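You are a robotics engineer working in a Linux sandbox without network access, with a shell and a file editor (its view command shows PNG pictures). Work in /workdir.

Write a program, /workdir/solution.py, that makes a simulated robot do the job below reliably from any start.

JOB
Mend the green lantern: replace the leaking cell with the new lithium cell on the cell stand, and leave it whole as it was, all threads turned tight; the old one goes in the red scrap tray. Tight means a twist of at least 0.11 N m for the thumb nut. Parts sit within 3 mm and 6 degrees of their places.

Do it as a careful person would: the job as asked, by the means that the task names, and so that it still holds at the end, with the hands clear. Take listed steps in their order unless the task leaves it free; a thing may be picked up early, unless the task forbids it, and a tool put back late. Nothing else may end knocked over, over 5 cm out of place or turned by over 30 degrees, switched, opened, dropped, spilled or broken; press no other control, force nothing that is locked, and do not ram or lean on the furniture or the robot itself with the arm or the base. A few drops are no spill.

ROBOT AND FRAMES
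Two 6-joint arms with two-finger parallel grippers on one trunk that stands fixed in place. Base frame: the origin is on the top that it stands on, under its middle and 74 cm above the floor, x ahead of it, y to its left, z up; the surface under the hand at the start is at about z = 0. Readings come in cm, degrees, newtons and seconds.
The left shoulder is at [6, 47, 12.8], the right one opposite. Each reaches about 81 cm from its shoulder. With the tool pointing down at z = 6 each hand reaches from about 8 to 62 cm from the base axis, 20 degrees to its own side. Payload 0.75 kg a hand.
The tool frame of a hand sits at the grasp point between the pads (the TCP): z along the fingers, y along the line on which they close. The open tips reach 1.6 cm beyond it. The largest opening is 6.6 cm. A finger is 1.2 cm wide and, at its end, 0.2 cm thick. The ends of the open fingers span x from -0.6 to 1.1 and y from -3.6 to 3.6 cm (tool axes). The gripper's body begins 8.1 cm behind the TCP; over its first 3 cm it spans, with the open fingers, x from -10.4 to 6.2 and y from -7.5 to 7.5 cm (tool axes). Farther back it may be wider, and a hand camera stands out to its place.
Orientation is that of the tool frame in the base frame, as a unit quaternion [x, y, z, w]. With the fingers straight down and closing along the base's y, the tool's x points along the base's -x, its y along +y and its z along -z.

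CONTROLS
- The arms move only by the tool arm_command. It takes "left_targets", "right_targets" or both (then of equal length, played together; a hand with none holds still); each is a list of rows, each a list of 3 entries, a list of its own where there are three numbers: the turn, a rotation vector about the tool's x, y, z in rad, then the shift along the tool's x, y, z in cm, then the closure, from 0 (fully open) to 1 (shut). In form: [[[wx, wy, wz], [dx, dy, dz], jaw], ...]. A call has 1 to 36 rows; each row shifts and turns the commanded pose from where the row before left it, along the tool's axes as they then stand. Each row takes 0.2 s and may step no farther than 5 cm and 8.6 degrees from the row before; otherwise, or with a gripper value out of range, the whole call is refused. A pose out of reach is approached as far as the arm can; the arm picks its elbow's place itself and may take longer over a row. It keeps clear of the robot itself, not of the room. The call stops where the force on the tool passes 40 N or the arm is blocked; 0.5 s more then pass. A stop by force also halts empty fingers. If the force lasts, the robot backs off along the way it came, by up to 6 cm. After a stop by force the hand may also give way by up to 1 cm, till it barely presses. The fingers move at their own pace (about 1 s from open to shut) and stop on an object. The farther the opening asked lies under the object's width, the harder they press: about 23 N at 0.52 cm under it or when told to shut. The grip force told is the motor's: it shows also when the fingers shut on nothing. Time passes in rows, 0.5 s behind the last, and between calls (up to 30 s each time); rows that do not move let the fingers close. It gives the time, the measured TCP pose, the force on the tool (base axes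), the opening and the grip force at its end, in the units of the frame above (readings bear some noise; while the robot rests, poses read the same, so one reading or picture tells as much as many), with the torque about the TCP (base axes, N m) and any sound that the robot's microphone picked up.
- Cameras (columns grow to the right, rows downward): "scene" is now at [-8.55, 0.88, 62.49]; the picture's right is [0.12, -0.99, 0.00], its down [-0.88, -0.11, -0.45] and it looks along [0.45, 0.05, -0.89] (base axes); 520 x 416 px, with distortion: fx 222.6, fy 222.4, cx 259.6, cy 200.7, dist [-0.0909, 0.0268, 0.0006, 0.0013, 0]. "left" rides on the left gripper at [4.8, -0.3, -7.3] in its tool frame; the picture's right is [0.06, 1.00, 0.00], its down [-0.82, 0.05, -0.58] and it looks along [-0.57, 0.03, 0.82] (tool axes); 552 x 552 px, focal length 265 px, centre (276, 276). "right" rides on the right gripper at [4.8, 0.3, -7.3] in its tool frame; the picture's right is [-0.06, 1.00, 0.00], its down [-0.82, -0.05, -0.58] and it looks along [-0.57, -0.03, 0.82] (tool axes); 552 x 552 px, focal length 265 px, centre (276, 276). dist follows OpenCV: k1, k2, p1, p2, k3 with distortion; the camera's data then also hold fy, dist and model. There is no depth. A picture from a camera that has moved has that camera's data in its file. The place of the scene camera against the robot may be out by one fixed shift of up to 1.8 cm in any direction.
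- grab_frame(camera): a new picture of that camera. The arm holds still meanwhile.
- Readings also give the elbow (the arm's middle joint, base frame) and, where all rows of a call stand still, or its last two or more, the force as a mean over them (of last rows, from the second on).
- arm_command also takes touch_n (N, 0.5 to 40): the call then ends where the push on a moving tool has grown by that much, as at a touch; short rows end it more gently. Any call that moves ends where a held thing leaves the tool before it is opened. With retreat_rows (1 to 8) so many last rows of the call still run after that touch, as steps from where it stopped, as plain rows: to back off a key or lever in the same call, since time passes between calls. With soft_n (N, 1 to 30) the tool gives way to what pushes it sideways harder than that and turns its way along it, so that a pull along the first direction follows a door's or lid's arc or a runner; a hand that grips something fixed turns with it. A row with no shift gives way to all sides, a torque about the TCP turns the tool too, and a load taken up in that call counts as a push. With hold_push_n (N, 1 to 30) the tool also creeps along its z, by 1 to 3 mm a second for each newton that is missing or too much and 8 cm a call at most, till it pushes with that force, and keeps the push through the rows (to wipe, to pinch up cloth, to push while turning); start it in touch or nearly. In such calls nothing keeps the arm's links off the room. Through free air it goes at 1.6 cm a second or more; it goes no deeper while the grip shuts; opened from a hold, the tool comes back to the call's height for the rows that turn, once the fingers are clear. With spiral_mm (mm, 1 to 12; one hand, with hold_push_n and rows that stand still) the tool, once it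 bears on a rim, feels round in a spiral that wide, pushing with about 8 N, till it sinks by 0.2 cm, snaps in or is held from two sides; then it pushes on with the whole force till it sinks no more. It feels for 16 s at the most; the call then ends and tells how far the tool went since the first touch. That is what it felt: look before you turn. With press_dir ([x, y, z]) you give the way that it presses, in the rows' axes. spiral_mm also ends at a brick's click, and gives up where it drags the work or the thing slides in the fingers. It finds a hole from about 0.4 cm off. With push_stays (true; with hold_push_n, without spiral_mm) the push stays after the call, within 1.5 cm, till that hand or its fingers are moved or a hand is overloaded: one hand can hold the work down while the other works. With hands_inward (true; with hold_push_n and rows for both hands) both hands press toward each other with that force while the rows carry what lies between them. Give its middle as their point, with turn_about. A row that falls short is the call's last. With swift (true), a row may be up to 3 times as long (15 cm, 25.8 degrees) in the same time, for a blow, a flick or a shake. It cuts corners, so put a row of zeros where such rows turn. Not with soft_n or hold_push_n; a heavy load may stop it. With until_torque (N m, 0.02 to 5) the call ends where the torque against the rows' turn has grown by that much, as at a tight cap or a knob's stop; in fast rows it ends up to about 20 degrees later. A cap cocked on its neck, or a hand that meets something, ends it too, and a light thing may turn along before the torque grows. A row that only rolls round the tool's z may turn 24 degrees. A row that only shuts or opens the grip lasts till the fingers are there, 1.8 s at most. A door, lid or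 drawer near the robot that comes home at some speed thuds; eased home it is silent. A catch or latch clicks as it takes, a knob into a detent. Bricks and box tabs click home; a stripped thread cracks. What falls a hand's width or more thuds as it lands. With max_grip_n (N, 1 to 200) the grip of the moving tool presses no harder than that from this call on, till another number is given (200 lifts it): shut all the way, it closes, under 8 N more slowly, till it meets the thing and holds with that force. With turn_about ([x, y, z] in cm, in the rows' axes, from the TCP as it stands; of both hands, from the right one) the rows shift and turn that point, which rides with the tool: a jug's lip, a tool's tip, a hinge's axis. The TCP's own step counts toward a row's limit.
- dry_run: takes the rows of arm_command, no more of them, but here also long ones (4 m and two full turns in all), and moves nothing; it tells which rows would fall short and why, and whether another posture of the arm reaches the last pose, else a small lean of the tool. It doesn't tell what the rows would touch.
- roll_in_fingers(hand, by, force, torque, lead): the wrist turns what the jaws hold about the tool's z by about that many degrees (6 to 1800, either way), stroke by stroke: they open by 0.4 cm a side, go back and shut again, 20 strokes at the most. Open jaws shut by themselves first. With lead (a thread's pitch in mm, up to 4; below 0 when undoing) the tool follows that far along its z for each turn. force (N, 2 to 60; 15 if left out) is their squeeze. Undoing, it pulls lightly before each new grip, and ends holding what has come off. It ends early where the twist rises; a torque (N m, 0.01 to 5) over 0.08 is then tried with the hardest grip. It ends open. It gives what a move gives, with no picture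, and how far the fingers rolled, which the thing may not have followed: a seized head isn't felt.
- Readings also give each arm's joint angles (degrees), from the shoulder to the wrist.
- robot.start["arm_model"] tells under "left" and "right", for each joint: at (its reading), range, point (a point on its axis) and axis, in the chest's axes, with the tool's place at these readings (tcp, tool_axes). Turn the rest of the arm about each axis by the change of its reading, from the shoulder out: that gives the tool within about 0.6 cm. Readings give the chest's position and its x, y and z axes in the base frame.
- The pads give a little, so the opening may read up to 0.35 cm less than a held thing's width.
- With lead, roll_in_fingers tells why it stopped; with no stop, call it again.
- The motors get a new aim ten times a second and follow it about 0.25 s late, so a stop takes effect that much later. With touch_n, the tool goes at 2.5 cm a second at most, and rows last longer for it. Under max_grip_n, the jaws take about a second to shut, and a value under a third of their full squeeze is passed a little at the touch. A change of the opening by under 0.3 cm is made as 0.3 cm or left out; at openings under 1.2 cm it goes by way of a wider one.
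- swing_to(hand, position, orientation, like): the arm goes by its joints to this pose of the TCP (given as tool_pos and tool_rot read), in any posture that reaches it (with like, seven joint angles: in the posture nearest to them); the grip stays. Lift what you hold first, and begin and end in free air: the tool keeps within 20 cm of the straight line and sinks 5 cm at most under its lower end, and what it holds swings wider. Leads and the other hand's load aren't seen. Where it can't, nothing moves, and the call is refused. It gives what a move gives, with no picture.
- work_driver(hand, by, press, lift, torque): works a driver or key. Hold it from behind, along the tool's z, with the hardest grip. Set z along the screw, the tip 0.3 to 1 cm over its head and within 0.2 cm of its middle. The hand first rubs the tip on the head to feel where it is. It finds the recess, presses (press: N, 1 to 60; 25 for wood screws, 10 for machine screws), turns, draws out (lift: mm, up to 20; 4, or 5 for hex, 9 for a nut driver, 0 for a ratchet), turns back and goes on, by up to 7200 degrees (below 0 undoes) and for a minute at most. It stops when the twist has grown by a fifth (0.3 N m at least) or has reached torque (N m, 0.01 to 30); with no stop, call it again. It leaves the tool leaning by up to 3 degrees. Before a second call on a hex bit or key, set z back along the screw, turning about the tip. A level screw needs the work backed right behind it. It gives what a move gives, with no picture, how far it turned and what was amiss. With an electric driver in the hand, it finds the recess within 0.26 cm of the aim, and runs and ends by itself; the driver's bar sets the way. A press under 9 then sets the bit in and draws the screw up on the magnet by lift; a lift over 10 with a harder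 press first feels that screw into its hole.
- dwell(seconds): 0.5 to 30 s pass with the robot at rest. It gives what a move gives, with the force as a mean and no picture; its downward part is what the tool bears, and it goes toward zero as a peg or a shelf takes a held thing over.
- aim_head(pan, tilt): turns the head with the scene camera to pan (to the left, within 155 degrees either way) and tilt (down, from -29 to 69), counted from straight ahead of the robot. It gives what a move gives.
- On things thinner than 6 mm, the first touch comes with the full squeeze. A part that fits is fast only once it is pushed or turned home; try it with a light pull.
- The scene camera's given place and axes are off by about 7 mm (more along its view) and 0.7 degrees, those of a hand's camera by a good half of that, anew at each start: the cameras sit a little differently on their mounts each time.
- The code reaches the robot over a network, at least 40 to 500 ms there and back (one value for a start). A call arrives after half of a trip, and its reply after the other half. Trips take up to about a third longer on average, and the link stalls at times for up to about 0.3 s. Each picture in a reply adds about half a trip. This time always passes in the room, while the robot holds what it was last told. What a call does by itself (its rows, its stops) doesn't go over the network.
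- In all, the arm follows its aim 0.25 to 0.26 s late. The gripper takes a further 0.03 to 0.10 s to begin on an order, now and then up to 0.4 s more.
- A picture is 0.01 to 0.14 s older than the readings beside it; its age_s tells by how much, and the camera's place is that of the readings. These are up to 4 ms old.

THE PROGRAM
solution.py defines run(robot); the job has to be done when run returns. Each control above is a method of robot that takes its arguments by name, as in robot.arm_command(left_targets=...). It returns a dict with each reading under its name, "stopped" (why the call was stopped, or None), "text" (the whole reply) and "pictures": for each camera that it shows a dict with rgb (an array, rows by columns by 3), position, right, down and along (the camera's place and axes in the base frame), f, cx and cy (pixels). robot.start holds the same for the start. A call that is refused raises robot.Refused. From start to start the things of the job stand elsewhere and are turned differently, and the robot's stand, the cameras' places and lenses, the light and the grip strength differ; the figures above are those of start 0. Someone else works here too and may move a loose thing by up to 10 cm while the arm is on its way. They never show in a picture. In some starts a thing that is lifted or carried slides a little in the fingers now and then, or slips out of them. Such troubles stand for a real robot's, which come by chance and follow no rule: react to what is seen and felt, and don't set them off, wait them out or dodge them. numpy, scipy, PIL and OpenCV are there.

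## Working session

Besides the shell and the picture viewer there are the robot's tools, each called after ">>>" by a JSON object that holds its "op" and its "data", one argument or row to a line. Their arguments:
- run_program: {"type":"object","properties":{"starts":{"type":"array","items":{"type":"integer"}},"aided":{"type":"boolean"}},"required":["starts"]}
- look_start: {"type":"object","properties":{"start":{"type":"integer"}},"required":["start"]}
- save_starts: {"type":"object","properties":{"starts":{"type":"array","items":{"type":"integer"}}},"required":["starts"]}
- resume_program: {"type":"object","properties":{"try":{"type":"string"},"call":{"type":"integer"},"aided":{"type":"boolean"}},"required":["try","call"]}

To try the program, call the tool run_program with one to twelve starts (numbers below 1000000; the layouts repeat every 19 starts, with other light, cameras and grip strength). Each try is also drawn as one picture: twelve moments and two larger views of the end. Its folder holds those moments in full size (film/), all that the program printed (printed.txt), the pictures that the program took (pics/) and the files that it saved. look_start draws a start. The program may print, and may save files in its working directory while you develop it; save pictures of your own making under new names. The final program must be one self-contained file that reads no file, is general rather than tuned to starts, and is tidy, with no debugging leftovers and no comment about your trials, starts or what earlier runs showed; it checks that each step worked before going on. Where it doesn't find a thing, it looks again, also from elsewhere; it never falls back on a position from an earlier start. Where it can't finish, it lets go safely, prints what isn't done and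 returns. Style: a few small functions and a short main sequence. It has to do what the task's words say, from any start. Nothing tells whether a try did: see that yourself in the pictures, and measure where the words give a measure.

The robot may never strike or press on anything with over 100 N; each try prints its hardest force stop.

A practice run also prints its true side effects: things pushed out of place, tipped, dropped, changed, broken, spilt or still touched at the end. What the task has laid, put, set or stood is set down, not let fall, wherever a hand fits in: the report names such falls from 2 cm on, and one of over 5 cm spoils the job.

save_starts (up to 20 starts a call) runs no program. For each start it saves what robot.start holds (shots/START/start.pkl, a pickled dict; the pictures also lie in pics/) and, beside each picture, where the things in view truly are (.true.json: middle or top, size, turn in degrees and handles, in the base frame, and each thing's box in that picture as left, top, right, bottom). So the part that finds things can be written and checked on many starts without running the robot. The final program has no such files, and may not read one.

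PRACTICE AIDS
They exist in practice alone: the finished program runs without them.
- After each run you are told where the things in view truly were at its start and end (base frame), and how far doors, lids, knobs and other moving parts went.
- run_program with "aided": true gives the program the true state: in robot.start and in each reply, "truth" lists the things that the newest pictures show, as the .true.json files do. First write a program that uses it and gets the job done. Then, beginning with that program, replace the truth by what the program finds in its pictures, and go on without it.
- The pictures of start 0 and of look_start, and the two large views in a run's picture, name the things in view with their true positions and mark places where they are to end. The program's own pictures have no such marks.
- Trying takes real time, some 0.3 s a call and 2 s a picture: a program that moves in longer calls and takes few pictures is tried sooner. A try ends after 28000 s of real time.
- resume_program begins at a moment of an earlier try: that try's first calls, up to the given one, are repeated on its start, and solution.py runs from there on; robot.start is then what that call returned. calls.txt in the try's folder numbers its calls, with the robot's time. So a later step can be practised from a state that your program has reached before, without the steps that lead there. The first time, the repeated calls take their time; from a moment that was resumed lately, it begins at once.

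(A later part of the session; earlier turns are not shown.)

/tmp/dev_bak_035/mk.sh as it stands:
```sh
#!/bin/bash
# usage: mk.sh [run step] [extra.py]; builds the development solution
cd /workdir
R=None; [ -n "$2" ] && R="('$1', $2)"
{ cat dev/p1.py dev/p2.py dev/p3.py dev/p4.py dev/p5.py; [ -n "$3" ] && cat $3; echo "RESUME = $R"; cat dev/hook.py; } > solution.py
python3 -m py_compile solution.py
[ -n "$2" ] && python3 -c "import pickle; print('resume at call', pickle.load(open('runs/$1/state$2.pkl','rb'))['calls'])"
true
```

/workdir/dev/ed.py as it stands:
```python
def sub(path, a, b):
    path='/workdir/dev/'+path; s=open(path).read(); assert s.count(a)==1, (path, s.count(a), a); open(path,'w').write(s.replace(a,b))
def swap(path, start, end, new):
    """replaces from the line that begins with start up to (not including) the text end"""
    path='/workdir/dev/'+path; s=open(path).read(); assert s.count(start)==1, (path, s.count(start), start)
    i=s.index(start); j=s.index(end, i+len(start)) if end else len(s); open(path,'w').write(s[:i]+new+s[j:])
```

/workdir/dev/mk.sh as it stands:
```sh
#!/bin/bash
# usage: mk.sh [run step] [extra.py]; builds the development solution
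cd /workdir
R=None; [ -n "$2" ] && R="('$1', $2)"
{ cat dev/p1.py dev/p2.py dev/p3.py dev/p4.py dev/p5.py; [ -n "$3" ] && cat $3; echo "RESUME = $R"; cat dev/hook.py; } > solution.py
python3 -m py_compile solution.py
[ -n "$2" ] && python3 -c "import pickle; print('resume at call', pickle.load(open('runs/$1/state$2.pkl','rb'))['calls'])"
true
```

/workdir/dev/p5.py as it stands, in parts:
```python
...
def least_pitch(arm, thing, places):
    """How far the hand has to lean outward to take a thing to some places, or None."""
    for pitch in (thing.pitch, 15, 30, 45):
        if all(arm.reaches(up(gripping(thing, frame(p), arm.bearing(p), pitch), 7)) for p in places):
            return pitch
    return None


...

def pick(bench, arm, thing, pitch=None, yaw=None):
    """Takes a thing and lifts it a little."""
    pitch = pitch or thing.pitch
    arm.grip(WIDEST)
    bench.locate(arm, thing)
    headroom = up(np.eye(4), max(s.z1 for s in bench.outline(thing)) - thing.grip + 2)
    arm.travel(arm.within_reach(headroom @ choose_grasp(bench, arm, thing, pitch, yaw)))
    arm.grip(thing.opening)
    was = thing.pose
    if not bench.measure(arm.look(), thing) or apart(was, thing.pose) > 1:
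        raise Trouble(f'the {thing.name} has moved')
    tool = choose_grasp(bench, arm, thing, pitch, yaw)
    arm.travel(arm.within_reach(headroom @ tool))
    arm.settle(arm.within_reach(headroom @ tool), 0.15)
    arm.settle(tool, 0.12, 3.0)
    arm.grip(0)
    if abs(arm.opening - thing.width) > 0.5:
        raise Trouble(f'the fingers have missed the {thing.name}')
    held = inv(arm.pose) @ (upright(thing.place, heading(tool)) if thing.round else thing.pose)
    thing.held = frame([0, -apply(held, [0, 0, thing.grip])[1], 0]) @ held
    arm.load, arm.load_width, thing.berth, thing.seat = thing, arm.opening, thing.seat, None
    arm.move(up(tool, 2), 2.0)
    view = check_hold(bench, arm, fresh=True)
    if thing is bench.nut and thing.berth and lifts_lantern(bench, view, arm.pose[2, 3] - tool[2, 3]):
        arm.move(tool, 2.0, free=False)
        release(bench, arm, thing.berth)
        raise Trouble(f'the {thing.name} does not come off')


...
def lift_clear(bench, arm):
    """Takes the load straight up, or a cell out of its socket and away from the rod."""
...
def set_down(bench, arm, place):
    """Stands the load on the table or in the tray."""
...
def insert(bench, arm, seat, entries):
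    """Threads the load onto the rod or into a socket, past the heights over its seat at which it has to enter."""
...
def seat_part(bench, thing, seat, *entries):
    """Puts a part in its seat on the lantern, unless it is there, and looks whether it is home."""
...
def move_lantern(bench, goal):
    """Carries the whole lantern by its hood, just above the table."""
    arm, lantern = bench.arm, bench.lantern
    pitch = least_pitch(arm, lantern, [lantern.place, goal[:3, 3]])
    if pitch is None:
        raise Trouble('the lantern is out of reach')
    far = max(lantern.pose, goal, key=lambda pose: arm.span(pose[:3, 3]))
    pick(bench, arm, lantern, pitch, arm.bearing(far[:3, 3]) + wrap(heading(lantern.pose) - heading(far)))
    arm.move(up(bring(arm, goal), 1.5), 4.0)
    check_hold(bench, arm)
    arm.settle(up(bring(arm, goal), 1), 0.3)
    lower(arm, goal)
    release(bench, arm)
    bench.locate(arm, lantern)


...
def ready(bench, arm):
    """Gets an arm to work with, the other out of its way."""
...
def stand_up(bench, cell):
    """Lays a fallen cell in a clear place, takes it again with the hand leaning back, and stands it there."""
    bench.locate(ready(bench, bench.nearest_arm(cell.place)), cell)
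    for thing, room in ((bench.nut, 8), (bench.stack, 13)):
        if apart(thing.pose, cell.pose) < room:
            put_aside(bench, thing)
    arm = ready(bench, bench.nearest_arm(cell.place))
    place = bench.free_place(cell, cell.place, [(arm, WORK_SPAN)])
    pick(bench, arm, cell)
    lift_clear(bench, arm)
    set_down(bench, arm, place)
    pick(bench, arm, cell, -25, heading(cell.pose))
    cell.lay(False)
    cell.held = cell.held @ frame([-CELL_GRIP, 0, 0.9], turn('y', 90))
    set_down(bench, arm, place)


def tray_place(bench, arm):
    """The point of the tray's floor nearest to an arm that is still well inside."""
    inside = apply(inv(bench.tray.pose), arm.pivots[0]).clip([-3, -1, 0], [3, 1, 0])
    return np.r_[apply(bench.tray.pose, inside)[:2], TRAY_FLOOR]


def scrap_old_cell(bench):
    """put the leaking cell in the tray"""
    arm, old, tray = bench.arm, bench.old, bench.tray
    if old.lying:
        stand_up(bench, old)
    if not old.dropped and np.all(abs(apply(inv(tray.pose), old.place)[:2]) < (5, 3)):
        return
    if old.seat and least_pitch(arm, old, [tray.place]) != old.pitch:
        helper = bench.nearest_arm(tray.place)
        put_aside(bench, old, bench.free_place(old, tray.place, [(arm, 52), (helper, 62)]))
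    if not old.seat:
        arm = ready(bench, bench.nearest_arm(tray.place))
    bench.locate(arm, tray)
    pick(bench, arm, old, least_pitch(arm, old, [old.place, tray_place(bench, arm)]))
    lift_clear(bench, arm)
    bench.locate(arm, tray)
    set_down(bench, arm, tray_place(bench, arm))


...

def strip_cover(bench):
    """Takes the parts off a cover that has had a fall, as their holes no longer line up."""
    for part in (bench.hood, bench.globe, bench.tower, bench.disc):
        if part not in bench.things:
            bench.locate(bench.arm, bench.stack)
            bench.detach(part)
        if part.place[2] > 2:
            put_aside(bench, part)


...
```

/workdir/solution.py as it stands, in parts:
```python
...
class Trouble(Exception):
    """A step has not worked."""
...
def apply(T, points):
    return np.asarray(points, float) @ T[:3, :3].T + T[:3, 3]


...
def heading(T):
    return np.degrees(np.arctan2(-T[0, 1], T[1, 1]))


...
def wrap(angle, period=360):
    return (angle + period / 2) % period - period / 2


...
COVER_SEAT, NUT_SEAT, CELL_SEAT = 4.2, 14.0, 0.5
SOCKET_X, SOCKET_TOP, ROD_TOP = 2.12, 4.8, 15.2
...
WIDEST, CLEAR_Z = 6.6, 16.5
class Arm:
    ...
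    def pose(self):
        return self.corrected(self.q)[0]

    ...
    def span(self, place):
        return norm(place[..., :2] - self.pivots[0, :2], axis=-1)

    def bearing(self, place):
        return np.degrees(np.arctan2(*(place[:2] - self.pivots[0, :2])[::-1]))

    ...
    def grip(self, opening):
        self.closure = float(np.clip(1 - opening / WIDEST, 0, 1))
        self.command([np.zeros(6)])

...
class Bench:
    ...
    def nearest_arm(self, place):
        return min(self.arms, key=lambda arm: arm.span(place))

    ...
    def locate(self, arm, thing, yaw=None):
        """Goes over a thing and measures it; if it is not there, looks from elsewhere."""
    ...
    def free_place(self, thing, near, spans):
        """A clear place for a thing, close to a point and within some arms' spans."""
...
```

```bash
cd /workdir && cat dev/p1.py dev/p2.py
```

```text
"""Swaps the leaking cell of the lantern.

The thumb nut comes off, the cover is lifted off the rod with all that stands on it, the cells
are changed, and all goes back in reverse. Things are found by colour, then measured by fitting
their edges in the hand cameras' pictures. Lengths are in cm; poses are 4 x 4 matrices.
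"""
from collections import namedtuple
from contextlib import contextmanager, suppress
from functools import cached_property
from itertools import product

import cv2
import numpy as np
from numpy.linalg import inv, norm
from scipy.linalg import block_diag
from scipy.spatial.transform import Rotation


class Trouble(Exception):
    """A step has not worked."""


# ---------------------------------------------------------------- poses

def frame(position=(0, 0, 0), axes=np.eye(3)):
    T = np.eye(4)
    T[:3, :3], T[:3, 3] = axes, position
    return T


def turn(axis, degrees):
    return Rotation.from_euler(axis, degrees, degrees=True).as_matrix()


def upright(position, yaw=0.0):
    return frame(position, turn('z', yaw))


def pointing(position, yaw, pitch=0.0):
    """A tool pose with the fingers down, or pitched forward, and the camera behind them."""
    return frame(position, turn('z', yaw) @ turn('y', -pitch) @ np.diag([-1.0, 1.0, -1.0]))


def nudge(x):
    return frame(x[:3], Rotation.from_rotvec(x[3:]).as_matrix())


def twist(T):
    return np.r_[T[:3, 3], Rotation.from_matrix(T[:3, :3]).as_rotvec()]


def apply(T, points):
    return np.asarray(points, float) @ T[:3, :3].T + T[:3, 3]


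def up(T, rise):
    return frame([0, 0, rise]) @ T


def heading(T):
    return np.degrees(np.arctan2(-T[0, 1], T[1, 1]))


def lean(T):
    return np.degrees(np.arccos(np.clip(T[2, 2], -1, 1)))


def apart(A, B):
    return norm(A[:2, 3] - B[:2, 3])


def wrap(angle, period=360):
    return (angle + period / 2) % period - period / 2


def unit(v):
    return v / (norm(v, axis=-1, keepdims=True) + 1e-12)


# ---------------------------------------------------------------- shapes

# An upright prism with half sizes hx, hy and corner radius r. A mouth is just the rim of a hole;
# the flanks of a glossy solid mirror what is round them, and count for less; a rounded one has no
# sharp edge within its outline.
Solid = namedtuple('Solid', 'hx hy r z0 z1 x mouth glossy rounded', defaults=(0.0, False, False, False))


def drum(diameter, z0, z1, **kind):
    return Solid(diameter / 2, diameter / 2, diameter / 2, z0, z1, **kind)


def mouth(diameter, z):
    return drum(diameter, z, z, mouth=True)


def shifted(shape, z, x=0.0):
    return [s._replace(z0=s.z0 + z, z1=s.z1 + z, x=s.x + x) for s in shape]


COVER_SEAT, NUT_SEAT, CELL_SEAT = 4.2, 14.0, 0.5
SOCKET_X, SOCKET_TOP, ROD_TOP = 2.12, 4.8, 15.2
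THREAD, PITCH = 0.6, 0.1
NUT = [drum(3.0, 0, 1.6), mouth(0.66, 1.6)]
OLD_CELL = [drum(1.77, 0, 6.45, glossy=True), mouth(0.76, 6.6)]
NEW_CELL = [drum(1.8, 0, 4.85, glossy=True), drum(1.72, 4.85, 6.45, glossy=True)]
CELL_GRIP = 5.7
LYING_CELL = [Solid(3.23, 0.89, 0.15, 0.9, 0.9, 3.23 - CELL_GRIP, mouth=True, glossy=True)]     # its top toward x
COVER = [Solid(4.2, 2.8, 0.4, 0, 3.4)]
DISC, DISC_REST = [drum(4.5, 0, 1.0), mouth(0.7, 1.0)], 3.4
TOWER, TOWER_REST = [drum(2.2, 0, 3.3), mouth(0.7, 3.3)], 4.4
GLOBE, GLOBE_REST = [drum(5.4, 0, 5.0), mouth(4.65, 5.0)], 3.4
HOOD, HOOD_REST = [drum(5.8, 0.6, 2.0), mouth(0.72, 2.0)], 7.8
STACK = COVER + shifted(DISC[:1], DISC_REST) + shifted(TOWER[:1], TOWER_REST) + shifted(HOOD, HOOD_REST)
BASE = [Solid(4.2, 2.8, 0.35, 0, COVER_SEAT), Solid(3.82, 2.42, 0.33, COVER_SEAT, SOCKET_TOP),
        drum(0.56, SOCKET_TOP, ROD_TOP)]
TRAY, TRAY_FLOOR = [Solid(7.45, 5.45, 1.0, 0, 2.78, rounded=True)], 0.4


def rim(solid, step):
    """Points round a solid's cross-section, and their outward normals."""
    a, b = solid.hx - solid.r, solid.hy - solid.r
    corners = np.array([[a, b], [-a, b], [-a, -b], [a, -b]])
    centres, angles = [], []
    for k, corner in enumerate(corners):
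        side = corners[(k + 1) % 4] - corner
        n, m = max(4, int(solid.r * np.pi / 2 / step)), int(norm(side) / step)
        centres += [corner] * n + [corner + side * (i + 0.5) / m for i in range(m)]
        angles += list(k + (np.arange(n) + 0.5) / n) + [k + 1] * m
    angles = np.array(angles) * np.pi / 2
    normals = np.c_[np.cos(angles), np.sin(angles)]
    return np.array(centres) + solid.r * normals + [solid.x, 0], normals


def contour(shape, eye, step):
    """Points and tangents of a shape's rims, and of its flanks as an eye sees them."""
    points, tangents = [], []
    for solid in shape:
        p, n = rim(solid, step)
        facing = ((eye[:2] - p) * n).sum(1)
        for z in {solid.z0, solid.z1}:
            sharp = (facing < 0) | (not solid.rounded or z == solid.z0)
            points.append(np.c_[p, np.full(len(p), z)][sharp])
            tangents.append(np.c_[-n[:, 1], n[:, 0], np.zeros(len(p))][sharp])
        z = np.arange(solid.z0 + step / 2, solid.z1, step * (5 if solid.glossy else 1))
        for i in np.flatnonzero(facing * np.roll(facing, -1) < 0):
            pair = [i, (i + 1) % len(p)]
            share = np.abs(facing[pair[::-1]]) / np.abs(facing[pair]).sum()
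            flank = share @ (p - solid.r * n)[pair] + solid.r * unit(share @ n[pair])
            points.append(np.c_[np.tile(flank, (len(z), 1)), z])
            tangents.append(np.tile([0, 0, 1.0], (len(z), 1)))
    return np.vstack(points), np.vstack(tangents)


def hidden(points, eye, shape, grow):
    """Which points a slightly grown or shrunk shape hides from an eye."""
    behind = np.zeros(len(points), bool)
    rays = eye - points + 1e-9
    for s in shape:
        if s.mouth:
            continue
        a = (np.array([s.x - s.hx, -s.hy, s.z0]) - grow - points) / rays
        b = (np.array([s.x + s.hx, s.hy, s.z1]) + grow - points) / rays
        enter, leave = np.minimum(a, b).max(1).clip(0, 1), np.maximum(a, b).min(1).clip(0, 1)
        t = enter[:, None] + np.outer(leave - enter, np.linspace(0, 1, 9))
        out = np.abs(points[:, None, :2] + t[..., None] * rays[:, None, :2] - [s.x, 0]) - [s.hx - s.r, s.hy - s.r]
        behind |= (leave > enter) & (norm(out.clip(0), axis=2).min(1) < s.r + grow)
    return behind


# ---------------------------------------------------------------- pictures

# Corners of a finger in the tool frame, y counted from its inner face.
FINGER_EDGE = np.array([[1.602, 1.819, -2.13], [0.896, 0.163, 1.47], [0.896, 0.008, 1.47],
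                        [-0.088, 0.008, 1.47], [-1.929, 0.516, -3.63]])
FINGER_MASK = np.array([[1.6, 1.82, -2], [0.9, 0.16, 1.6], [0.9, 0, 1.6], [-0.09, 0, 1.6],
                        [-2.9, 0.6, -6.2], [-2.9, 0.6, -9], [2, 9, -9], [3, 4.95, -5]])
GRID = 0.5
TABLE = np.stack(np.meshgrid(np.arange(5, 56, GRID), np.arange(-50, 50, GRID), [0], indexing='ij'), -1)[:, :, 0]

Fit = namedtuple('Fit', 'pose quality information')
Spot = namedtuple('Spot', 'merit share place yaw')


def distances(place):
    return norm((TABLE - place)[..., :2], axis=2)


class View:
    """A picture without distortion, and the pose of the camera that took it."""

    def __init__(self, picture, pose):
        self.rgb, self.f, self.pose = picture['rgb'], picture['f'], pose
        self.centre = np.array([picture['cx'], picture['cy']]) - 0.5
        if 'dist' in picture:
            K = np.array([[self.f, 0, self.centre[0]], [0, self.f, self.centre[1]], [0, 0, 1]])
            self.rgb = cv2.undistort(self.rgb, K, np.array(picture['dist'], float))
        self.tone = cv2.GaussianBlur(np.log(self.rgb.astype(np.float32) + 20), (0, 0), 0.7)
        self.gx, self.gy = (cv2.Sobel(self.tone, -1, i, 1 - i, ksize=1) / 2 for i in (1, 0))
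        self.clear = np.pad(np.ones(np.array(self.rgb.shape[:2]) - 6, np.uint8), 3)

    def blank(self, corners):
        outline = [self.pixels(corners).round().astype(np.int32)]
        cv2.fillPoly(self.clear, outline, 0)
        cv2.polylines(self.clear, outline, True, 0, 5)

    def pixels(self, points):
        p = apply(inv(self.pose), points)
        return p[..., :2] / p[..., 2:].clip(0.5) * self.f + self.centre

    def sample(self, image, pixels):
        i = np.round(pixels).astype(int).clip(0, np.array(self.clear.shape[::-1]) - 1)
        return image[i[..., 1], i[..., 0]]

    def across(self, pixels, normals, offsets):
        """Colour gradients across and along edges, at some offsets to their sides."""
        at = (pixels[:, None] + offsets[:, None] * normals[:, None]).astype(np.float32)
        gx, gy = (cv2.remap(g, at, None, cv2.INTER_CUBIC) for g in (self.gx, self.gy))
        nx, ny = normals[:, None, :1], normals[:, None, 1:]
        return gx * nx + gy * ny, gx * ny - gy * nx, self.sample(self.clear, at)

    @cached_property
    def edge_maps(self):
        """Blurred edge strength at half size, for each of eight directions."""
        maps = []
        for a in np.arange(8) * np.pi / 8:
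            across = norm(self.gx * np.cos(a) + self.gy * np.sin(a), axis=2)
            along = norm(self.gx * np.sin(a) - self.gy * np.cos(a), axis=2)
            strength = np.tanh((across - 1.5 * along).clip(0) / 0.08).astype(np.float32) * self.clear
            maps.append(cv2.GaussianBlur(cv2.dilate(strength, np.ones((3, 3))), (0, 0), 1.2)[::2, ::2])
        return np.array(maps)

    @cached_property
    def colours(self):
        """Masks of the colours that matter, judged against the table's own."""
        at = self.pixels(TABLE[10:80:2, 40:160:2])
        seen = self.sample(self.tone, at)[self.sample(self.clear, at) > 0]
        tint = np.median(seen - seen[:, 1:2], axis=0)
        r, g, b = np.moveaxis(self.tone - tint - np.median(seen[:, 1]), 2, 0)
        masks = dict(green=(g - r > 0.3) & (g - b > 0.05) & (g < -0.25), blue=(b - r > 0.25) & (b - g > 0.08),
                     red=(r - g > 0.6) & (g - b < 0.3), brown=(r - b > 0.2) & (g < -0.4),
                     dark=(g < -0.8) & (abs(r - g) < 0.25), grey=(b - r > 0.045) & (b - r < 0.3),
                     tan=(r - b > 0.2) & (r - g < 0.6), table=(abs(r - g) < 0.08) & (abs(g - b) < 0.1) & (g > -0.7))
        masks['other'] = ~(masks['green'] | masks['blue'] | masks['red'] | masks['dark'])
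        masks['plain'] = ~(masks['blue'] | masks['tan'])
        return {name: mask & (self.clear > 0) for name, mask in masks.items()}

    def share(self, marks, places, yaw=None):
        """How many of a thing's colour marks show, were it to stand at some places, facing the camera or some way."""
        toward = unit((self.pose[:3, 3] - places) * [1, 1, 0]) if yaw is None else turn('z', yaw)[:, 0]
        beside = np.cross([0, 0, 1], toward)
        return np.mean([self.sample(self.colours[colour], self.pixels(places + a * toward + b * beside + [0, 0, z]))
                        for colour, a, b, z in marks], axis=0)

    def spot(self, marks, doubt, yaw=None):
        """Where on the table a thing's colour marks fit best, less some doubt."""
        score = self.share(marks, TABLE, yaw)
        smooth = cv2.GaussianBlur(score, (0, 0), 1) - doubt
        peak = TABLE.reshape(-1, 3)[smooth.argmax()]
        top = (distances(peak) < 4) & (smooth > smooth.max() - 0.03)
        return Spot(smooth.max(), score[top].max(), TABLE[top].mean(0), yaw)

    def edges(self, shape, pose, others, step=0.2):
        """Points and tangents of the edges of a shape that neither it nor other shapes hide."""
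        eye = (inv(pose) @ self.pose)[:3, 3]
        points, tangents = contour(shape, eye, step)
        keep = ~hidden(points, eye, shape, -0.02)
        for other, at in others:
            keep &= ~hidden(apply(inv(at) @ pose, points), (inv(at) @ self.pose)[:3, 3], other, 0.03)
        return points[keep], tangents[keep]

    def trace(self, points, tangents, pose):
        pixels = self.pixels(apply(pose, points))
        along = unit(self.pixels(apply(pose, points + 0.01 * tangents)) - pixels)
        return pixels, np.c_[-along[:, 1], along[:, 0]]

    def slide(self, shape, guess, others, sigma, reach, tries):
        """Scored poses: variations of a guess, each slid across the picture to its best match."""
        points, tangents = self.edges(shape, guess, others, 0.4 if shape[0].hx > 2 else 0.2)
        if len(points) < 10:
            return []
        h, eye, middle = reach // 2, self.pose[:3, 3], frame(points.mean(0))
        padded = np.pad(self.edge_maps, ((0, 0), (2 * h + 1,) * 2, (2 * h + 1,) * 2))
        windows = np.lib.stride_tricks.sliding_window_view(padded, (2 * h + 1,) * 2, (1, 2))
        aim, random, found = (guess @ middle)[:3, 3], np.random.default_rng(0), []
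        for k in range(tries):
            pose = guess @ middle @ nudge(random.normal(size=6) * sigma * 0.6 * (k > 0))
            pose[:3, 3] = eye + unit(aim - eye) * norm(pose[:3, 3] - eye)
            pixels, normals = self.trace(points, tangents, pose @ inv(middle))
            way = np.round(np.arctan2(normals[:, 1], normals[:, 0]) / np.pi * 8).astype(int) % 8
            i = (np.round(pixels / 2).astype(int) + h + 1).clip(0, np.array(windows.shape[2:0:-1]) - 1)
            score = windows[way, i[:, 1], i[:, 0]].mean(0)
            shift = 2 * (np.array(np.unravel_index(score.argmax(), score.shape))[::-1] - h)
            ray = self.pose[:3, :3] @ np.r_[(self.pixels(aim) + shift - self.centre) / self.f, 1]
            swing = Rotation.align_vectors([unit(ray)], [unit(aim - eye)])[0].as_matrix()
            found.append((score.max(), frame(eye, swing) @ frame(-eye) @ pose @ inv(middle), guess))
        return found

    def fit(self, shape, pose, guess, sigma, others):
        """Draws a pose onto the nearest edges, held near a guess by its standard deviations."""
        prior = np.diag(np.asarray(sigma, float) ** -2)
        for reach in (6, 4, 3, 2, 1.5, 1.5):
            points, tangents = self.edges(shape, pose, others)
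            pixels, normals = self.trace(points, tangents, pose)
            keep = self.sample(self.clear, pixels) > 0
            if keep.sum() < 20:
                return Fit(pose, 0.0, prior)
            points, pixels, normals = points[keep], pixels[keep], normals[keep]
            offsets = np.arange(-reach, reach + 0.01, 0.25)
            across, along, clear = self.across(pixels, normals, offsets)
            miss, slope = crest((norm(across, axis=2) - 0.7 * norm(along, axis=2)).clip(0) * clear, offsets, 0.06)
            strength = np.tanh(slope / 0.04) ** 2
            J = np.stack([((self.pixels(apply(pose @ nudge(e), points)) - pixels) * normals).sum(1) / 1e-4
                          for e in 1e-4 * np.eye(6)], 1)
            step, information = robust_step(J, miss, strength, reach, prior, twist(inv(guess) @ pose))
            pose = pose @ nudge(step)
        return Fit(pose, np.mean(strength * (abs(miss - J @ step) < 0.8)), information)

    def find(self, shape, guesses, sigma, others=(), reach=12, tries=12):
        """The best fit of a shape within some pixels of one of the guessed poses."""
        starts = [s for guess in guesses for s in self.slide(shape, guess, others, np.array(sigma), reach, tries)]
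        starts.sort(key=lambda start: -start[0])
        fits = [self.fit(shape, pose, guess, sigma, others) for _, pose, guess in starts[:2 + reach // 15]]
        return max(fits, key=lambda fit: fit.quality, default=Fit(guesses[0], 0.0, None))


def crest(profiles, offsets, strong):
    """The place and height of each profile's best peak: a strong one, near the middle."""
    a, b, c = profiles[:, :-2], profiles[:, 1:-1], profiles[:, 2:]
    height = b * ((b >= c) & (b > a)).astype(float)
    place = offsets[1:-1] + (0.125 * (a - c) / np.minimum(a - 2 * b + c, -1e-9)).clip(-0.25, 0.25)
    best = (np.tanh(height / strong) * np.exp(-0.5 * (offsets[1:-1] / offsets[-1]) ** 2)).argmax(1)
    return place[np.arange(len(best)), best], height[np.arange(len(best)), best]


def robust_step(J, miss, strength, reach, prior, offset):
    """A least-squares step that plays down stray edges."""
    step = np.zeros(6)
    for scale in reach / np.array([2, 3, 4, 4]):
        weight = strength / (1 + ((J @ step - miss) / scale) ** 2) / max(1.0, scale) ** 2
        information = J.T @ (J * weight[:, None]) + prior
        step = np.linalg.solve(information, J.T @ (weight * miss) - prior @ offset)
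    return step, information
```

```bash
cd /workdir && cat dev/p3.py dev/hook.py dev/x_drop.py dev/ed.py dev/sum.py dev/lg.sh
```

```text
# ---------------------------------------------------------------- arms

JOINTS = [0, 1, 3, 4, 5, 6]
REST = np.radians([60, 20, 70, 0, 90, 0])
PLAY = np.radians([0.12, 0.4, 0.35, 0.12, 0.2, 0.15])       # dead band of each joint
PLAY_PER_CM = np.radians([0, 0.013, 0, 0, 0, 0])            # its growth with the arm's lever
SAG_PER_CM = np.radians([0, -0.02, 0, 0, 0, 0])
WIDEST, CLEAR_Z = 6.6, 16.5


class Arm:
    """One arm: its kinematics with the joints' reading errors, and moves that allow for friction."""

    def __init__(self, robot, side):
        self.robot, self.side = robot, side
        model = robot.start['arm_model'][side]
        chest = frame(robot.start['chest position'], np.transpose(robot.start['chest axes']))
        self.zero, self.limits = np.radians(model['at'])[JOINTS], np.radians(model['range'])[JOINTS]
        self.pivots = apply(chest, model['point'])[JOINTS]
        self.axes = unit(np.array(model['axis'])[JOINTS] @ chest[:3, :3].T)
        self.home = chest @ frame(model['tcp'], Rotation.from_matrix(np.transpose(model['tool_axes'])).as_matrix())
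        self.skews = np.cross(np.eye(3), self.axes[:, None])
        self.sign = 1 if side == 'left' else -1
        self.roll_sign = np.sign(self.axes[5] @ self.home[:3, 2])
        along = unit(np.array([-0.574, 0.035 * self.sign, 0.818]))
        down = unit(np.cross(along, [0.06 * self.sign, 0.998, 0]))
        self.mount = frame([4.8, -0.3 * self.sign, -7.3], np.c_[np.cross(down, along), down, along])
        self.errors = np.zeros(18)      # joint offsets, joint slopes, camera mount
        self.mount_doubt, self.sightings, self.landmarks = None, [], []
        self.load, self.load_width, self.slipped = None, 0.0, False
        self.read(robot.start)
        self.aim, self.aim_doubt = self.q.copy(), 1.0       # the commanded pose cannot be read
        self.play, self.closure = PLAY.copy(), 0.0

    def chain(self, q):
        """The tool pose and its Jacobian at some joint angles."""
        R, t, pivots, axes = np.eye(3), np.zeros(3), [], []
        for K, axis, pivot, angle in zip(self.skews, self.axes, self.pivots, q - self.zero):
            pivots.append(R @ pivot + t)
            axes.append(R @ axis)
            R = R @ (np.eye(3) + np.sin(angle) * K + (1 - np.cos(angle)) * K @ K)
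            t = pivots[-1] - R @ pivot
        T = frame(t, R) @ self.home
        return T, np.c_[np.cross(axes, T[:3, 3] - pivots), axes].T

    def corrected(self, q, errors=None):
        errors = self.errors if errors is None else errors
        return self.chain(q + errors[:6] + errors[6:12] * (q - REST))

    def camera(self, q, errors):
        return self.corrected(q, errors)[0] @ self.mount @ nudge(errors[12:18])

    @property
    def pose(self):
        return self.corrected(self.q)[0]

    @property
    def clear_height(self):
        return CLEAR_Z + max(3.0, self.load.held[2, 3] if self.load else 0)

    def span(self, place):
        return norm(place[..., :2] - self.pivots[0, :2], axis=-1)

    def bearing(self, place):
        return np.degrees(np.arctan2(*(place[:2] - self.pivots[0, :2])[::-1]))

    def solve(self, T, near=None):
        """Joint readings that put the tool at a pose, or None."""
        q = near
        if near is None:
            q = REST.copy()
            q[0] = np.radians(self.bearing(T[:3, 3] - 20 * T[:3, 2])) * self.axes[0, 2]
            q[5] = twist(inv(self.corrected(q)[0]) @ T)[5] * self.roll_sign
        for _ in range(40):
            at, J = self.corrected(q)
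            miss = np.r_[T[:3, 3] - at[:3, 3], at[:3, :3] @ twist(inv(at) @ T)[3:]]
            if np.abs(miss * [1, 1, 1, 20, 20, 20]).max() < 1e-3:
                return wrap(q, 2 * np.pi) if near is None else q
            step = np.linalg.lstsq(J, miss, rcond=1e-6)[0]
            q = q + step / max(1, np.abs(step).max() / 0.3)
        return None

    def reaches(self, T, spare_roll=8):
        q, margin = self.solve(T), np.radians([1, 1, 1, 1, 1, spare_roll])
        return (q is not None and q[2] > 0.3 and q[4] > 0.2
                and np.all((q > self.limits[:, 0] + margin) & (q < self.limits[:, 1] - margin)))

    def within_reach(self, T):
        """The pose, drawn toward the shoulder as far as is needed."""
        inward = unit((self.pivots[0] - T[:3, 3]) * [1, 1, 0])
        for shift in range(30):
            if self.reaches(frame(shift * inward) @ T, spare_roll=1):
                return frame(shift * inward) @ T
        raise Trouble('a place is out of reach')

    def rolled_to(self, T, degrees):
        """The pose, with the last joint rolled clockwise from the middle of its range by some angle."""
        if not self.reaches(T):
            raise Trouble('a place is out of reach')
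        return self.corrected(np.r_[self.solve(T)[:5], np.radians(degrees) * self.roll_sign])[0]

    def read(self, reply):
        q = np.radians(reply[f'{self.side}_joint angles'])[JOINTS]
        T, J = self.chain(q)
        miss = reply[f'{self.side}_tool_pos'] - T[:3, 3]
        self.q = q + J[:3].T @ np.linalg.solve(J[:3] @ J[:3].T + 300 * np.eye(3), miss)
        self.opening, self.stopped = reply[f'{self.side}_grip_width'], reply.get('stopped')
        self.torque = np.array(reply[f'{self.side}_ft_torque'])
        if self.load and (abs(self.opening - self.load_width) > 0.25 or 'left the tool' in (self.stopped or '')):
            self.slipped = True

    def require_hold(self):
        if self.slipped:
            raise Trouble(f'the {self.load.name} has slipped from the fingers')

    def command(self, steps, **options):
        """Plays steps of the tool (shift, then turn) until they end or the robot stops them."""
        rows = [[list(map(float, step[3:])), list(map(float, step[:3])), self.closure] for step in steps]
        for i in range(0, len(rows), 36):
            self.read(self.robot.arm_command(**{f'{self.side}_targets': rows[i:i + 36]}, **options))
            if self.stopped:
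                break
        if self.stopped or 'hold_push_n' in options:
            self.aim, self.aim_doubt = self.q.copy(), 1.0
        self.require_hold()
        if self.stopped and 'until_torque' not in options:
            raise Trouble(f'the {self.side} arm was stopped: {self.stopped}')

    def slack(self, q, way):
        """How far the joints' aims have to lead them, going some way."""
        T, J = self.chain(q)
        lever = np.abs(J[2] - 10 * np.cross(J[3:].T, T[:3, 2])[:, 2])
        return SAG_PER_CM * lever + (self.play + PLAY_PER_CM * lever) * way

    def move(self, T, speed=12.0, free=True):
        """Goes to a pose in a straight line; a free move also teaches the friction model."""
        goal, start = self.solve(T), self.pose[:3, 3]
        if goal is None:
            raise Trouble('a place is out of reach')
        swing = np.degrees(norm(goal - self.q)) / min(25, 4 * speed)
        t = np.linspace(0, 1, int(2.7 + max(norm(T[:3, 3] - start) / speed, swing) / 0.2))
        t, path = t * t * (3 - 2 * t), [self.q]
        for share in t[1:]:
            between = self.q + share * (goal - self.q)
            q = self.solve(frame(start + share * (T[:3, 3] - start), self.corrected(between)[0][:3, :3]), between)
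            path.append(between if q is None else q)
        way = np.clip(np.diff(path, axis=0) / np.diff(t)[:, None] / np.radians(0.06), -1, 1)
        aims = [q + self.slack(q, w) for q, w in zip(path, np.r_[way[:1], way])]
        aims += [aims[-1], aims[-1], goal + self.slack(goal, 0)]
        poses = [self.chain(q)[0] for q in [self.aim] + aims]
        steps = [twist(inv(a) @ b) for a, b in zip(poses, poses[1:])]
        parts = [int(max(norm(step[:3]) / 4.9, norm(step[3:]) / 0.148)) + 1 for step in steps]
        self.aim = aims[-1]
        self.command([step / n for step, n in zip(steps, parts) for _ in range(n)])
        if free:
            miss = np.clip((goal - self.q) * np.abs(way[-1]), -0.03, 0.03)
            self.aim = self.aim - (0.4 + 0.5 * self.aim_doubt) * miss
            self.play = np.clip(self.play + 0.1 * (1 - self.aim_doubt) * miss * way[-1], 0, 2 * PLAY)
            self.aim_doubt /= 3

    def settle(self, T, tolerance=0.1, speed=5.0):
        """Repeats a move until the tool rests within a tolerance of the pose."""
        for tries in range(8):
            self.move(T, speed)
            miss = T[:3, 3] - self.pose[:3, 3]
            if norm(miss * [1, 1, 0.5]) < tolerance:
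                return
            if tries and max(norm(miss[:2]), -miss[2]) > 0.55:
                self.aim_doubt = 1.0
                raise Trouble(f'something is in the way of the {self.side} hand')

    def hoist(self, T, speed=3.0):
        """Goes up or down; with a load of loose parts in stages, so that a slip is noticed at once."""
        rise = T[2, 3] - self.pose[2, 3]
        stages = int(abs(rise) / 1.5) + 1 if self.load and self.load.loose else 1
        for left in reversed(range(stages)):
            self.move(up(T, -rise * left / stages), speed)

    def travel(self, T):
        """Goes to a pose by way of a height at which the hand and its load clear everything."""
        here, goal, climb = self.pose, self.solve(T), 3.0 if self.load else 6.0
        if goal is None or apart(here, T) > 1.5 or abs(goal - self.q)[5] > 0.2 or lean(inv(here) @ T) > 10:
            for end, go, speed in ((here, self.hoist, climb), (T, self.move, 8.0)):
                if end[2, 3] < self.clear_height - 0.5:
                    go(self.within_reach(up(end, self.clear_height - end[2, 3])), speed)
        self.hoist(T, climb) if T[2, 3] < self.clear_height - 0.5 else self.move(T, 8.0)

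    def roll(self, degrees, step=22.0, **options):
        """Turns the tool about its own axis, clockwise seen from behind."""
        n = int(abs(degrees) / step) + 1
        self.aim[5] += np.radians(degrees) * self.roll_sign
        self.command([np.r_[np.zeros(5), np.radians(degrees) / n]] * n, **options)

    def grip(self, opening):
        self.closure = float(np.clip(1 - opening / WIDEST, 0, 1))
        self.command([np.zeros(6)])

    def look(self, mask=True):
        self.read(self.robot.dwell(seconds=0.5))
        picture = self.robot.grab_frame(camera=self.side)['pictures'][self.side]
        view = View(picture, self.camera(self.q, self.errors))
        for side in (1, -1) if mask else ():
            view.blank(apply(self.pose, (FINGER_MASK + [0, self.opening / 2, 0]) * [1, side, 1]))
        return view

    def stow(self):
        """Takes the hand up and out of the scene camera's way."""
        self.travel(pointing(self.pivots[0] * [1, 1, 0] + [26, 0, 25], -20 * self.sign))

    def align_camera(self):
        """Finds how the camera sits on the hand from the outline of the fingers."""
        shots = []
        for opening in (2.6, WIDEST):
            self.grip(opening)
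            shots.append((self.look(mask=False), *finger_outline(self.opening)))
        prior, x = np.diag(np.r_[[0.35] * 3, [0.007] * 3] ** -2.0), np.zeros(6)
        for reach in (35, 20, 10, 4, 2, 2):
            rows = []
            for view, points, tangents in shots:
                tool = view.pose @ inv(nudge(x)) @ inv(self.mount)
                pixels, normals = view.trace(points, tangents, tool)
                offsets = np.arange(-reach, reach + 0.01, 0.25)
                miss, slope = crest(view.across(pixels, normals, offsets)[0].mean(2), offsets, 0.5)
                J = [((view.pixels(apply(view.pose @ inv(self.mount @ nudge(x + e)), points)) - pixels) * normals).sum(1)
                     for e in 1e-4 * np.eye(6)]
                rows.append(np.c_[np.transpose(J) / 1e-4, miss, slope > 0.15])
            rows = np.vstack(rows)
            step, information = robust_step(rows[:, :6], rows[:, 6], rows[:, 7], reach, prior, x)
            x = x + step
        self.mount, self.mount_doubt = self.mount @ nudge(x), inv(information)

    def learn(self, fit):
        """Adds a sighting of the newest landmark, solves for the arm's errors and gives its pose."""
        doubt = 4 * inv(fit.information) + np.diag([0.03, 0.03, 0.03, 0.001, 0.001, 0.002]) ** 2
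        self.sightings.append((self.q, inv(fit.pose) @ self.camera(self.q, self.errors),
                               np.linalg.cholesky(inv(doubt)).T, len(self.landmarks) - 1))

        def misses(x):
            marks = [upright([a, b, 0], yaw) for a, b, yaw in x[18:].reshape(-1, 3)]
            return np.concatenate([weight @ twist(seen @ inv(self.camera(q, x)) @ marks[k])
                                   for q, seen, weight, k in self.sightings])

        prior = inv(block_diag(np.diag(np.radians([1, 0.35, 0.35, 4, 3, 5] + [0.35] * 6) ** 2), self.mount_doubt,
                               np.diag([5.0, 5.0, 30.0] * len(self.landmarks)) ** 2))
        x, expected = np.r_[self.errors, np.ravel(self.landmarks)], np.r_[np.zeros(18), np.ravel(self.landmarks)]
        for _ in range(3):
            miss = misses(x)
            J = np.transpose([(misses(x + e) - miss) / 1e-5 for e in 1e-5 * np.eye(len(x))])
            x = x - np.linalg.solve(J.T @ J + prior, J.T @ miss + prior @ (x - expected))
        self.errors, self.landmarks = x[:18], list(x[18:].reshape(-1, 3))
        return upright([x[-3], x[-2], 0], x[-1])


def finger_outline(opening):
    """Points and tangents on the edges that both fingers show against the table."""
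    points, tangents = [], []
    for side in (1, -1):
        corners = (FINGER_EDGE + [0, opening / 2, 0]) * [1, side, 1]
        for i, first, last, n in ((0, 0.25, 0.95, 16), (2, 0.15, 0.85, 8), (3, 0.03, 0.95, 24)):
            points.append(corners[i] + np.outer(np.linspace(first, last, n), corners[i + 1] - corners[i]))
            tangents.append(np.tile(side * unit(corners[i + 1] - corners[i]), (n, 1)))
    return np.vstack(points), np.vstack(tangents)




# ======== development harness ========
import pickle, json, os, sys, time, traceback
np.set_printoptions(suppress=True, linewidth=220, precision=2)
class DEV: calls = 0; pics = []; truth = {}; reply = None; clock = 0
def say(*a): print(f'{DEV.calls:4d}', *[np.round(x, 2) if isinstance(x, (np.ndarray, float, np.floating)) else x for x in a], file=open('log.txt', 'a'))
class Proxy:
    def __init__(s, r): s.r = r; s.start = r.start; s.Refused = r.Refused
    def __getattr__(s, name):
        def call(**kw):
            DEV.calls += 1; r = getattr(s.r, name)(**kw)
            if 'truth' in r and name == 'grab_frame': DEV.truth = r['truth']
            extra = [l for l in r['text'].split('\n') if l.strip() and l != r.get('stopped') and not l.startswith(('left_', 'right_', 'clock', 'chest', 'head', 'left joints', 'right joints', 'stops so far'))]
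            if name != 'grab_frame':
                DEV.reply = r; DEV.clock = r.get('clock')
                if extra or r.get('stopped'): say('   !!', name, r.get('stopped'), *extra)
            else: DEV.pic = r['pictures'][kw['camera']]
            return r
        return call
NAMES = {'lantern': 'lantern base', 'cover': 'cell cover', 'new cell': 'lithium cell', 'sound cell': 'lithium cell', 'tray': 'scrap tray', 'hood': 'lantern hood', 'globe': 'lantern globe'}
def true_of(thing):
    c = [t for t in DEV.truth if t['name'] == NAMES.get(thing.name, thing.name) and 'centre' in t]
    if not c or thing.pose is None: return ''
    t = min(c, key=lambda t: norm(np.array(t['centre'][:2]) - thing.place[:2]))
    return f"true {t['centre'][:2]} z{t['foot_top_z'][0]} yaw {t['yaw']} tilt {t['tilt']}"
def wrap_(cls, name, after):
    g = globals(); f = getattr(cls, name) if cls else g[name]
    def w(*a, **k):
        out = f(*a, **k); after(out, *a, **k); return out
    setattr(cls, name, w) if cls else g.__setitem__(name, w)
def _move(out, s, T, speed=12, free=True):
    A = s.pose; say(' ', s.side[0], 'move' if free else 'PUSH', T[:3, 3], 'err', A[:3, 3] - T[:3, 3], np.degrees(twist(inv(T) @ A)[3:]).round(1), 'F', DEV.reply[s.side + '_ft_force'], 'w', s.opening)
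wrap_(Arm, 'move', _move)
wrap_(Arm, 'grip', lambda o, s, w: say(' ', s.side[0], 'grip', w, '->', s.opening, DEV.reply[s.side + '_grasp_force'], s.pose[:3, 3]))
wrap_(Arm, 'roll', lambda o, s, d, *a, **k: say(' ', s.side[0], 'roll', d, k, 'q7', np.degrees(s.q[5]), s.pose[:3, 3], 'F', DEV.reply[s.side + '_ft_force'], 'T', s.torque, s.opening))
def _look(v, s, mask=True):
    v.n = len(DEV.pics); DEV.pics.append(dict(rgb=cv2.imencode('.png', v.rgb)[1], f=v.f, pose=v.pose, tool=s.pose, opening=s.opening, side=s.side, call=DEV.calls, truth=DEV.truth, fits=[], load=s.load and s.load.name, held=s.load and s.load.held, clear=np.packbits(v.clear)))
wrap_(Arm, 'look', _look)
def _find(fit, v, shape, guesses, sigma, others=(), *a, **k):
    if hasattr(v, 'n'): DEV.pics[v.n]['fits'].append(dict(shape=[tuple(s) for s in shape], pose=fit.pose, quality=fit.quality, guesses=guesses, sigma=sigma, others=[([tuple(s) for s in sh], p) for sh, p in others]))
    if sigma[1] != 0.06: say('    fit #%s' % getattr(v, 'n', ''), 'n%d' % len(shape), 'wide' if len(guesses) > 1 or sigma[0] > 1 else '', 'q', fit.quality, fit.pose[:3, 3], 'd', fit.pose[:3, 3] - guesses[0][:3, 3], 'yaw', heading(fit.pose), 'lean', lean(fit.pose))
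wrap_(View, 'find', _find)
wrap_(View, 'spot', lambda o, *a: say('    spot', o.place, float(o.share)) if o.yaw is None else None)
wrap_(Bench, 'measure', lambda o, s, v, t: say('  measure', t.name, o, t.place, heading(t.pose), t.seat and np.array(t.seat), 'proud', t.proud, true_of(t)))
wrap_(Bench, 'pinpoint', lambda o, s, a, p: say('  pinpoint', s.lantern.place, heading(s.lantern.pose), true_of(s.lantern)))
wrap_(Bench, 'calibrate', lambda o, s, a, t: say('  calibrated', a.side, np.degrees(a.errors[:12]), t.place, heading(t.pose), true_of(t)))
wrap_(Bench, 'free_place', lambda o, s, t, *a: say('  free place', t.name, o))
wrap_(None, 'check_hold', lambda o, b, a, *r, **k: say('  hold', a.load.name, apply(a.load.held, [0, 0, a.load.grip]), 'axis', np.degrees(a.load.held[:2, 2]), true_of(a.load), 'est', (a.pose @ a.load.held @ frame([0, 0, a.load.shape[0].z1 / 2]))[:3, 3], 'z', load_height(a), 'w', a.opening))
_Trouble_init = Trouble.__init__
def _ti(s, *a): _Trouble_init(s, *a); say('TROUBLE', *a)
Trouble.__init__ = _ti
def dump(b, k):
    allt = b.things[:7] + [b.tower, b.hood, b.globe, b.disc]
    ix = lambda t: None if t is None else allt.index(t)
    arms = [{**{n: v for n, v in vars(a).items() if n != 'robot'}, 'load': ix(a.load)} for a in b.arms]
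    things = [{n: v for n, v in vars(t).items() if n not in ('shape', 'marks')} for t in allt]
    rest = {n: v for n, v in vars(b).items() if isinstance(v, (np.ndarray, float, int, bool))}
    pickle.dump(dict(arms=arms, things=things, rest=rest, loose=[ix(t) for t in b.things[7:]], arm=b.arms.index(b.arm) if b.arm else None, calls=DEV.calls), open(f'state{k}.pkl', 'wb'))
def restore(b, path):
    st = pickle.load(open(path, 'rb')); DEV.calls = st['calls']
    allt = b.things + [b.tower, b.hood, b.globe, b.disc]; b.stack.pose = np.eye(4)
    for k in st.get('loose', []): b.detach(allt[k])
    for a, d in zip(b.arms, st['arms']): vars(a).update(d); a.load = None if d['load'] is None else allt[d['load']]
    for t, d in zip(allt, st['things']): vars(t).update({n: v for n, v in d.items() if n not in ('grip', 'width', 'opening', 'rest')})
    vars(b).update(st['rest']); b.arm = b.arms[st['arm']]
def _step(k, f):
    def w(b):
        dump(b, k) if not os.path.exists(f'state{k}.pkl') else None
        DEV.step = f.__name__; say(f'=== step {k} {f.__name__} clock {DEV.clock}'); return f(b)
    w.__doc__, w.__name__ = f.__doc__, f.__name__
    return w
STEPS[:] = [_step(k, f) for k, f in enumerate(STEPS)]
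if RESUME:
    STEPS[:] = STEPS[RESUME[1]:]
    wrap_(Bench, '__init__', lambda o, b, r: restore(b, f'/workdir/runs/{RESUME[0]}/state{RESUME[1]}.pkl'))
_run = globals().get('run')
def run(robot):
    t0 = time.process_time()
    try:
        if _run: _run(Proxy(robot))
        else:
            b = Bench(Proxy(robot))
            for f in STEPS: f(b)
    except Exception:
        say('CRASH', traceback.format_exc()); print(traceback.format_exc()[-300:])
    finally:
        say('END cpu', time.process_time() - t0, 'pics', len(DEV.pics)); pickle.dump(DEV.pics, open('pics.pkl', 'wb'))
# injects one drop: DROP = (thing name, step function name, load height, rising?)
def _inject(table):
    state = dict(done=False)
    move = Arm.move
    def moved(s, T, speed=12.0, free=True):
        z0 = s.pose[2, 3]
        move(s, T, speed, free)
        key = round(float(s.robot.start['left_tool_pos'][0]) * 100 + float(s.robot.start['right_tool_pos'][1]) * 100) % len(table)
        name, step, height, rising = table[key]
        if not state['done'] and s.load and s.load.name == name and DEV.step == step and (s.pose[2, 3] > z0 + 0.3 if rising else s.pose[2, 3] < z0 - 0.3):
            if (load_height(s) > height) == rising:
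                state['done'] = True
                say('INJECT', name, step, load_height(s)); print('inject', name, step, round(load_height(s), 1), rising)
                for jaw in (1 - (s.load.width + 0.12) / 6.6, 1 - (s.load.width + 0.12) / 6.6, 1.0):
                    s.read(s.robot.arm_command(**{f'{s.side}_targets': [[[0, 0, 0], [0, 0, 0], jaw]]}))
                s.require_hold()
    Arm.move = moved
_inject([('cover', 'fit_cover', 3, True), ('cover', 'fit_cover', 9, True), ('cover', 'fit_cover', 14, True),
         ('cover', 'take_off_cover', 12, False), ('cover', 'take_off_cover', 5, False), ('cover', 'take_off_cover', 11, True), ('cover', 'take_off_cover', 8, True)])
def sub(path, a, b):
    path='/workdir/dev/'+path; s=open(path).read(); assert s.count(a)==1, (path, s.count(a), a); open(path,'w').write(s.replace(a,b))
def swap(path, start, end, new):
    """replaces from the line that begins with start up to (not including) the text end"""
    path='/workdir/dev/'+path; s=open(path).read(); assert s.count(start)==1, (path, s.count(start), start)
    i=s.index(start); j=s.index(end, i+len(start)) if end else len(s); open(path,'w').write(s[:i]+new+s[j:])
"""usage: sum.py prefix: one line a run, from the last truth that the program saw"""
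import sys, glob, re, pickle, numpy as np
for d in sorted(sum((glob.glob(f'/workdir/runs/{p}_start*') for p in sys.argv[1:]), []), key=lambda d: int(d.split('start')[1])):
    L = open(d + '/log.txt').read().split('\n'); step = None; notes = []
    for l in L:
        if '=== step' in l: step = l.split()[3]
        if 'TROUBLE' in l or 'CRASH' in l or '!!' in l: notes.append(f'[{step}@{l.split()[0]}] ' + ' '.join(l.split()[1:]).replace('TROUBLE ', '')[:70])
    print(d.split('/')[-1], L[-2].split()[0], *notes, sep=' | ')
#!/bin/bash
# usage: lg.sh run nth-trouble lines-before [lines-after]
f=/workdir/runs/$1/log.txt; n=$(grep -n "TROUBLE\|CRASH" $f | sed -n "${2}p" | cut -d: -f1)
sed -n "$((n-$3)),$((n+${4:-0}))p" $f | cut -c1-200 | sed 's/  */ /g'
```

```bash
cd /workdir && cat > /tmp/e1.py <<'EOF'
import sys; sys.path.insert(0,'/workdir/dev')
from ed import *
swap('p5.py', 'def scrap_old_cell(bench):', 'def strip_cover', '''def hand_over(bench, cell, giver, taker, near):
    """Stands a cell where two arms can take it."""
    place = bench.free_place(cell, near, [(arm, 51 if arm is bench.arm else 61) for arm in (giver, taker)])
    pick(bench, ready(bench, giver), cell, place)
    lift_clear(bench, giver)
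    set_down(bench, giver, place)


def scrap_old_cell(bench):
    """put the leaking cell in the tray"""
    arm, old, tray = bench.arm, bench.old, bench.tray
    if old.lying:
        stand_up(bench, old)
    if not old.dropped and np.all(abs(apply(inv(tray.pose), old.place)[:2]) < (5, 3)):
        return
    if not old.seat or least_pitch(arm, old, [tray.place]) != old.pitch:
        giver, arm = arm if old.seat else bench.nearest_arm(old.place), bench.nearest_arm(tray.place)
        if old.seat or least_pitch(arm, old, [old.place]) is None:
            hand_over(bench, old, giver, arm, tray.place)
    bench.locate(ready(bench, arm), tray)
    pick(bench, arm, old, tray_place(bench, arm))
    lift_clear(bench, arm)
    bench.locate(arm, tray)
    set_down(bench, arm, tray_place(bench, arm))


def fit_new_cell(bench):
    """put the new cell in the lantern"""
    arm, new = bench.arm, bench.new
    if new.lying:
        stand_up(bench, new)
    if not new.seat and least_pitch(arm, new, [new.place]) != new.pitch:
        hand_over(bench, new, bench.nearest_arm(new.place), arm, new.place)
    ready(bench, arm)
    seat_part(bench, new, (-bench.kept.seat[0], CELL_SEAT), SOCKET_TOP - CELL_SEAT)


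''')
swap('p5.py', 'def pick(bench, arm, thing, pitch=None, yaw=None):', '    headroom = ', '''def pick(bench, arm, thing, goal=None, pitch=None, yaw=None):
    """Takes a thing, so that it can be carried to a goal, and lifts it a little."""
    arm.grip(WIDEST)
    bench.locate(arm, thing)
    if pitch is None:
        pitch = thing.pitch if goal is None or thing.seat else least_pitch(arm, thing, [thing.place, goal])
    if pitch is None:
        raise Trouble(f'the {thing.name} is out of reach')
''')
sub('p5.py', '''    pitch = least_pitch(arm, lantern, [lantern.place, goal[:3, 3]])
    if pitch is None:
        raise Trouble('the lantern is out of reach')
    far = max(lantern.pose, goal, key=lambda pose: arm.span(pose[:3, 3]))
    pick(bench, arm, lantern, pitch, arm.bearing(far[:3, 3]) + wrap(heading(lantern.pose) - heading(far)))
''', '''    far = max(lantern.pose, goal, key=lambda pose: arm.span(pose[:3, 3]))
    pick(bench, arm, lantern, goal[:3, 3], yaw=arm.bearing(far[:3, 3]) + wrap(heading(lantern.pose) - heading(far)))
''')
sub('p5.py', "pick(bench, arm, cell, -25, heading(cell.pose))", "pick(bench, arm, cell, pitch=-25, yaw=heading(cell.pose))")
EOF
python3 /tmp/e1.py && dev/mk.sh && python3 -m pyflakes solution.py 2>/dev/null | head; grep -n "pick(" dev/p5.py
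```

```text
74:def pick(bench, arm, thing, goal=None, pitch=None, yaw=None):
212:        pick(bench, arm, thing)
225:    pick(bench, arm, lantern, goal[:3, 3], yaw=arm.bearing(far[:3, 3]) + wrap(heading(lantern.pose) - heading(far)))
310:    pick(bench, bench.arm, thing)
374:    pick(bench, arm, cell)
377:    pick(bench, arm, cell, pitch=-25, yaw=heading(cell.pose))
392:    pick(bench, ready(bench, giver), cell, place)
409:    pick(bench, arm, old, tray_place(bench, arm))
```

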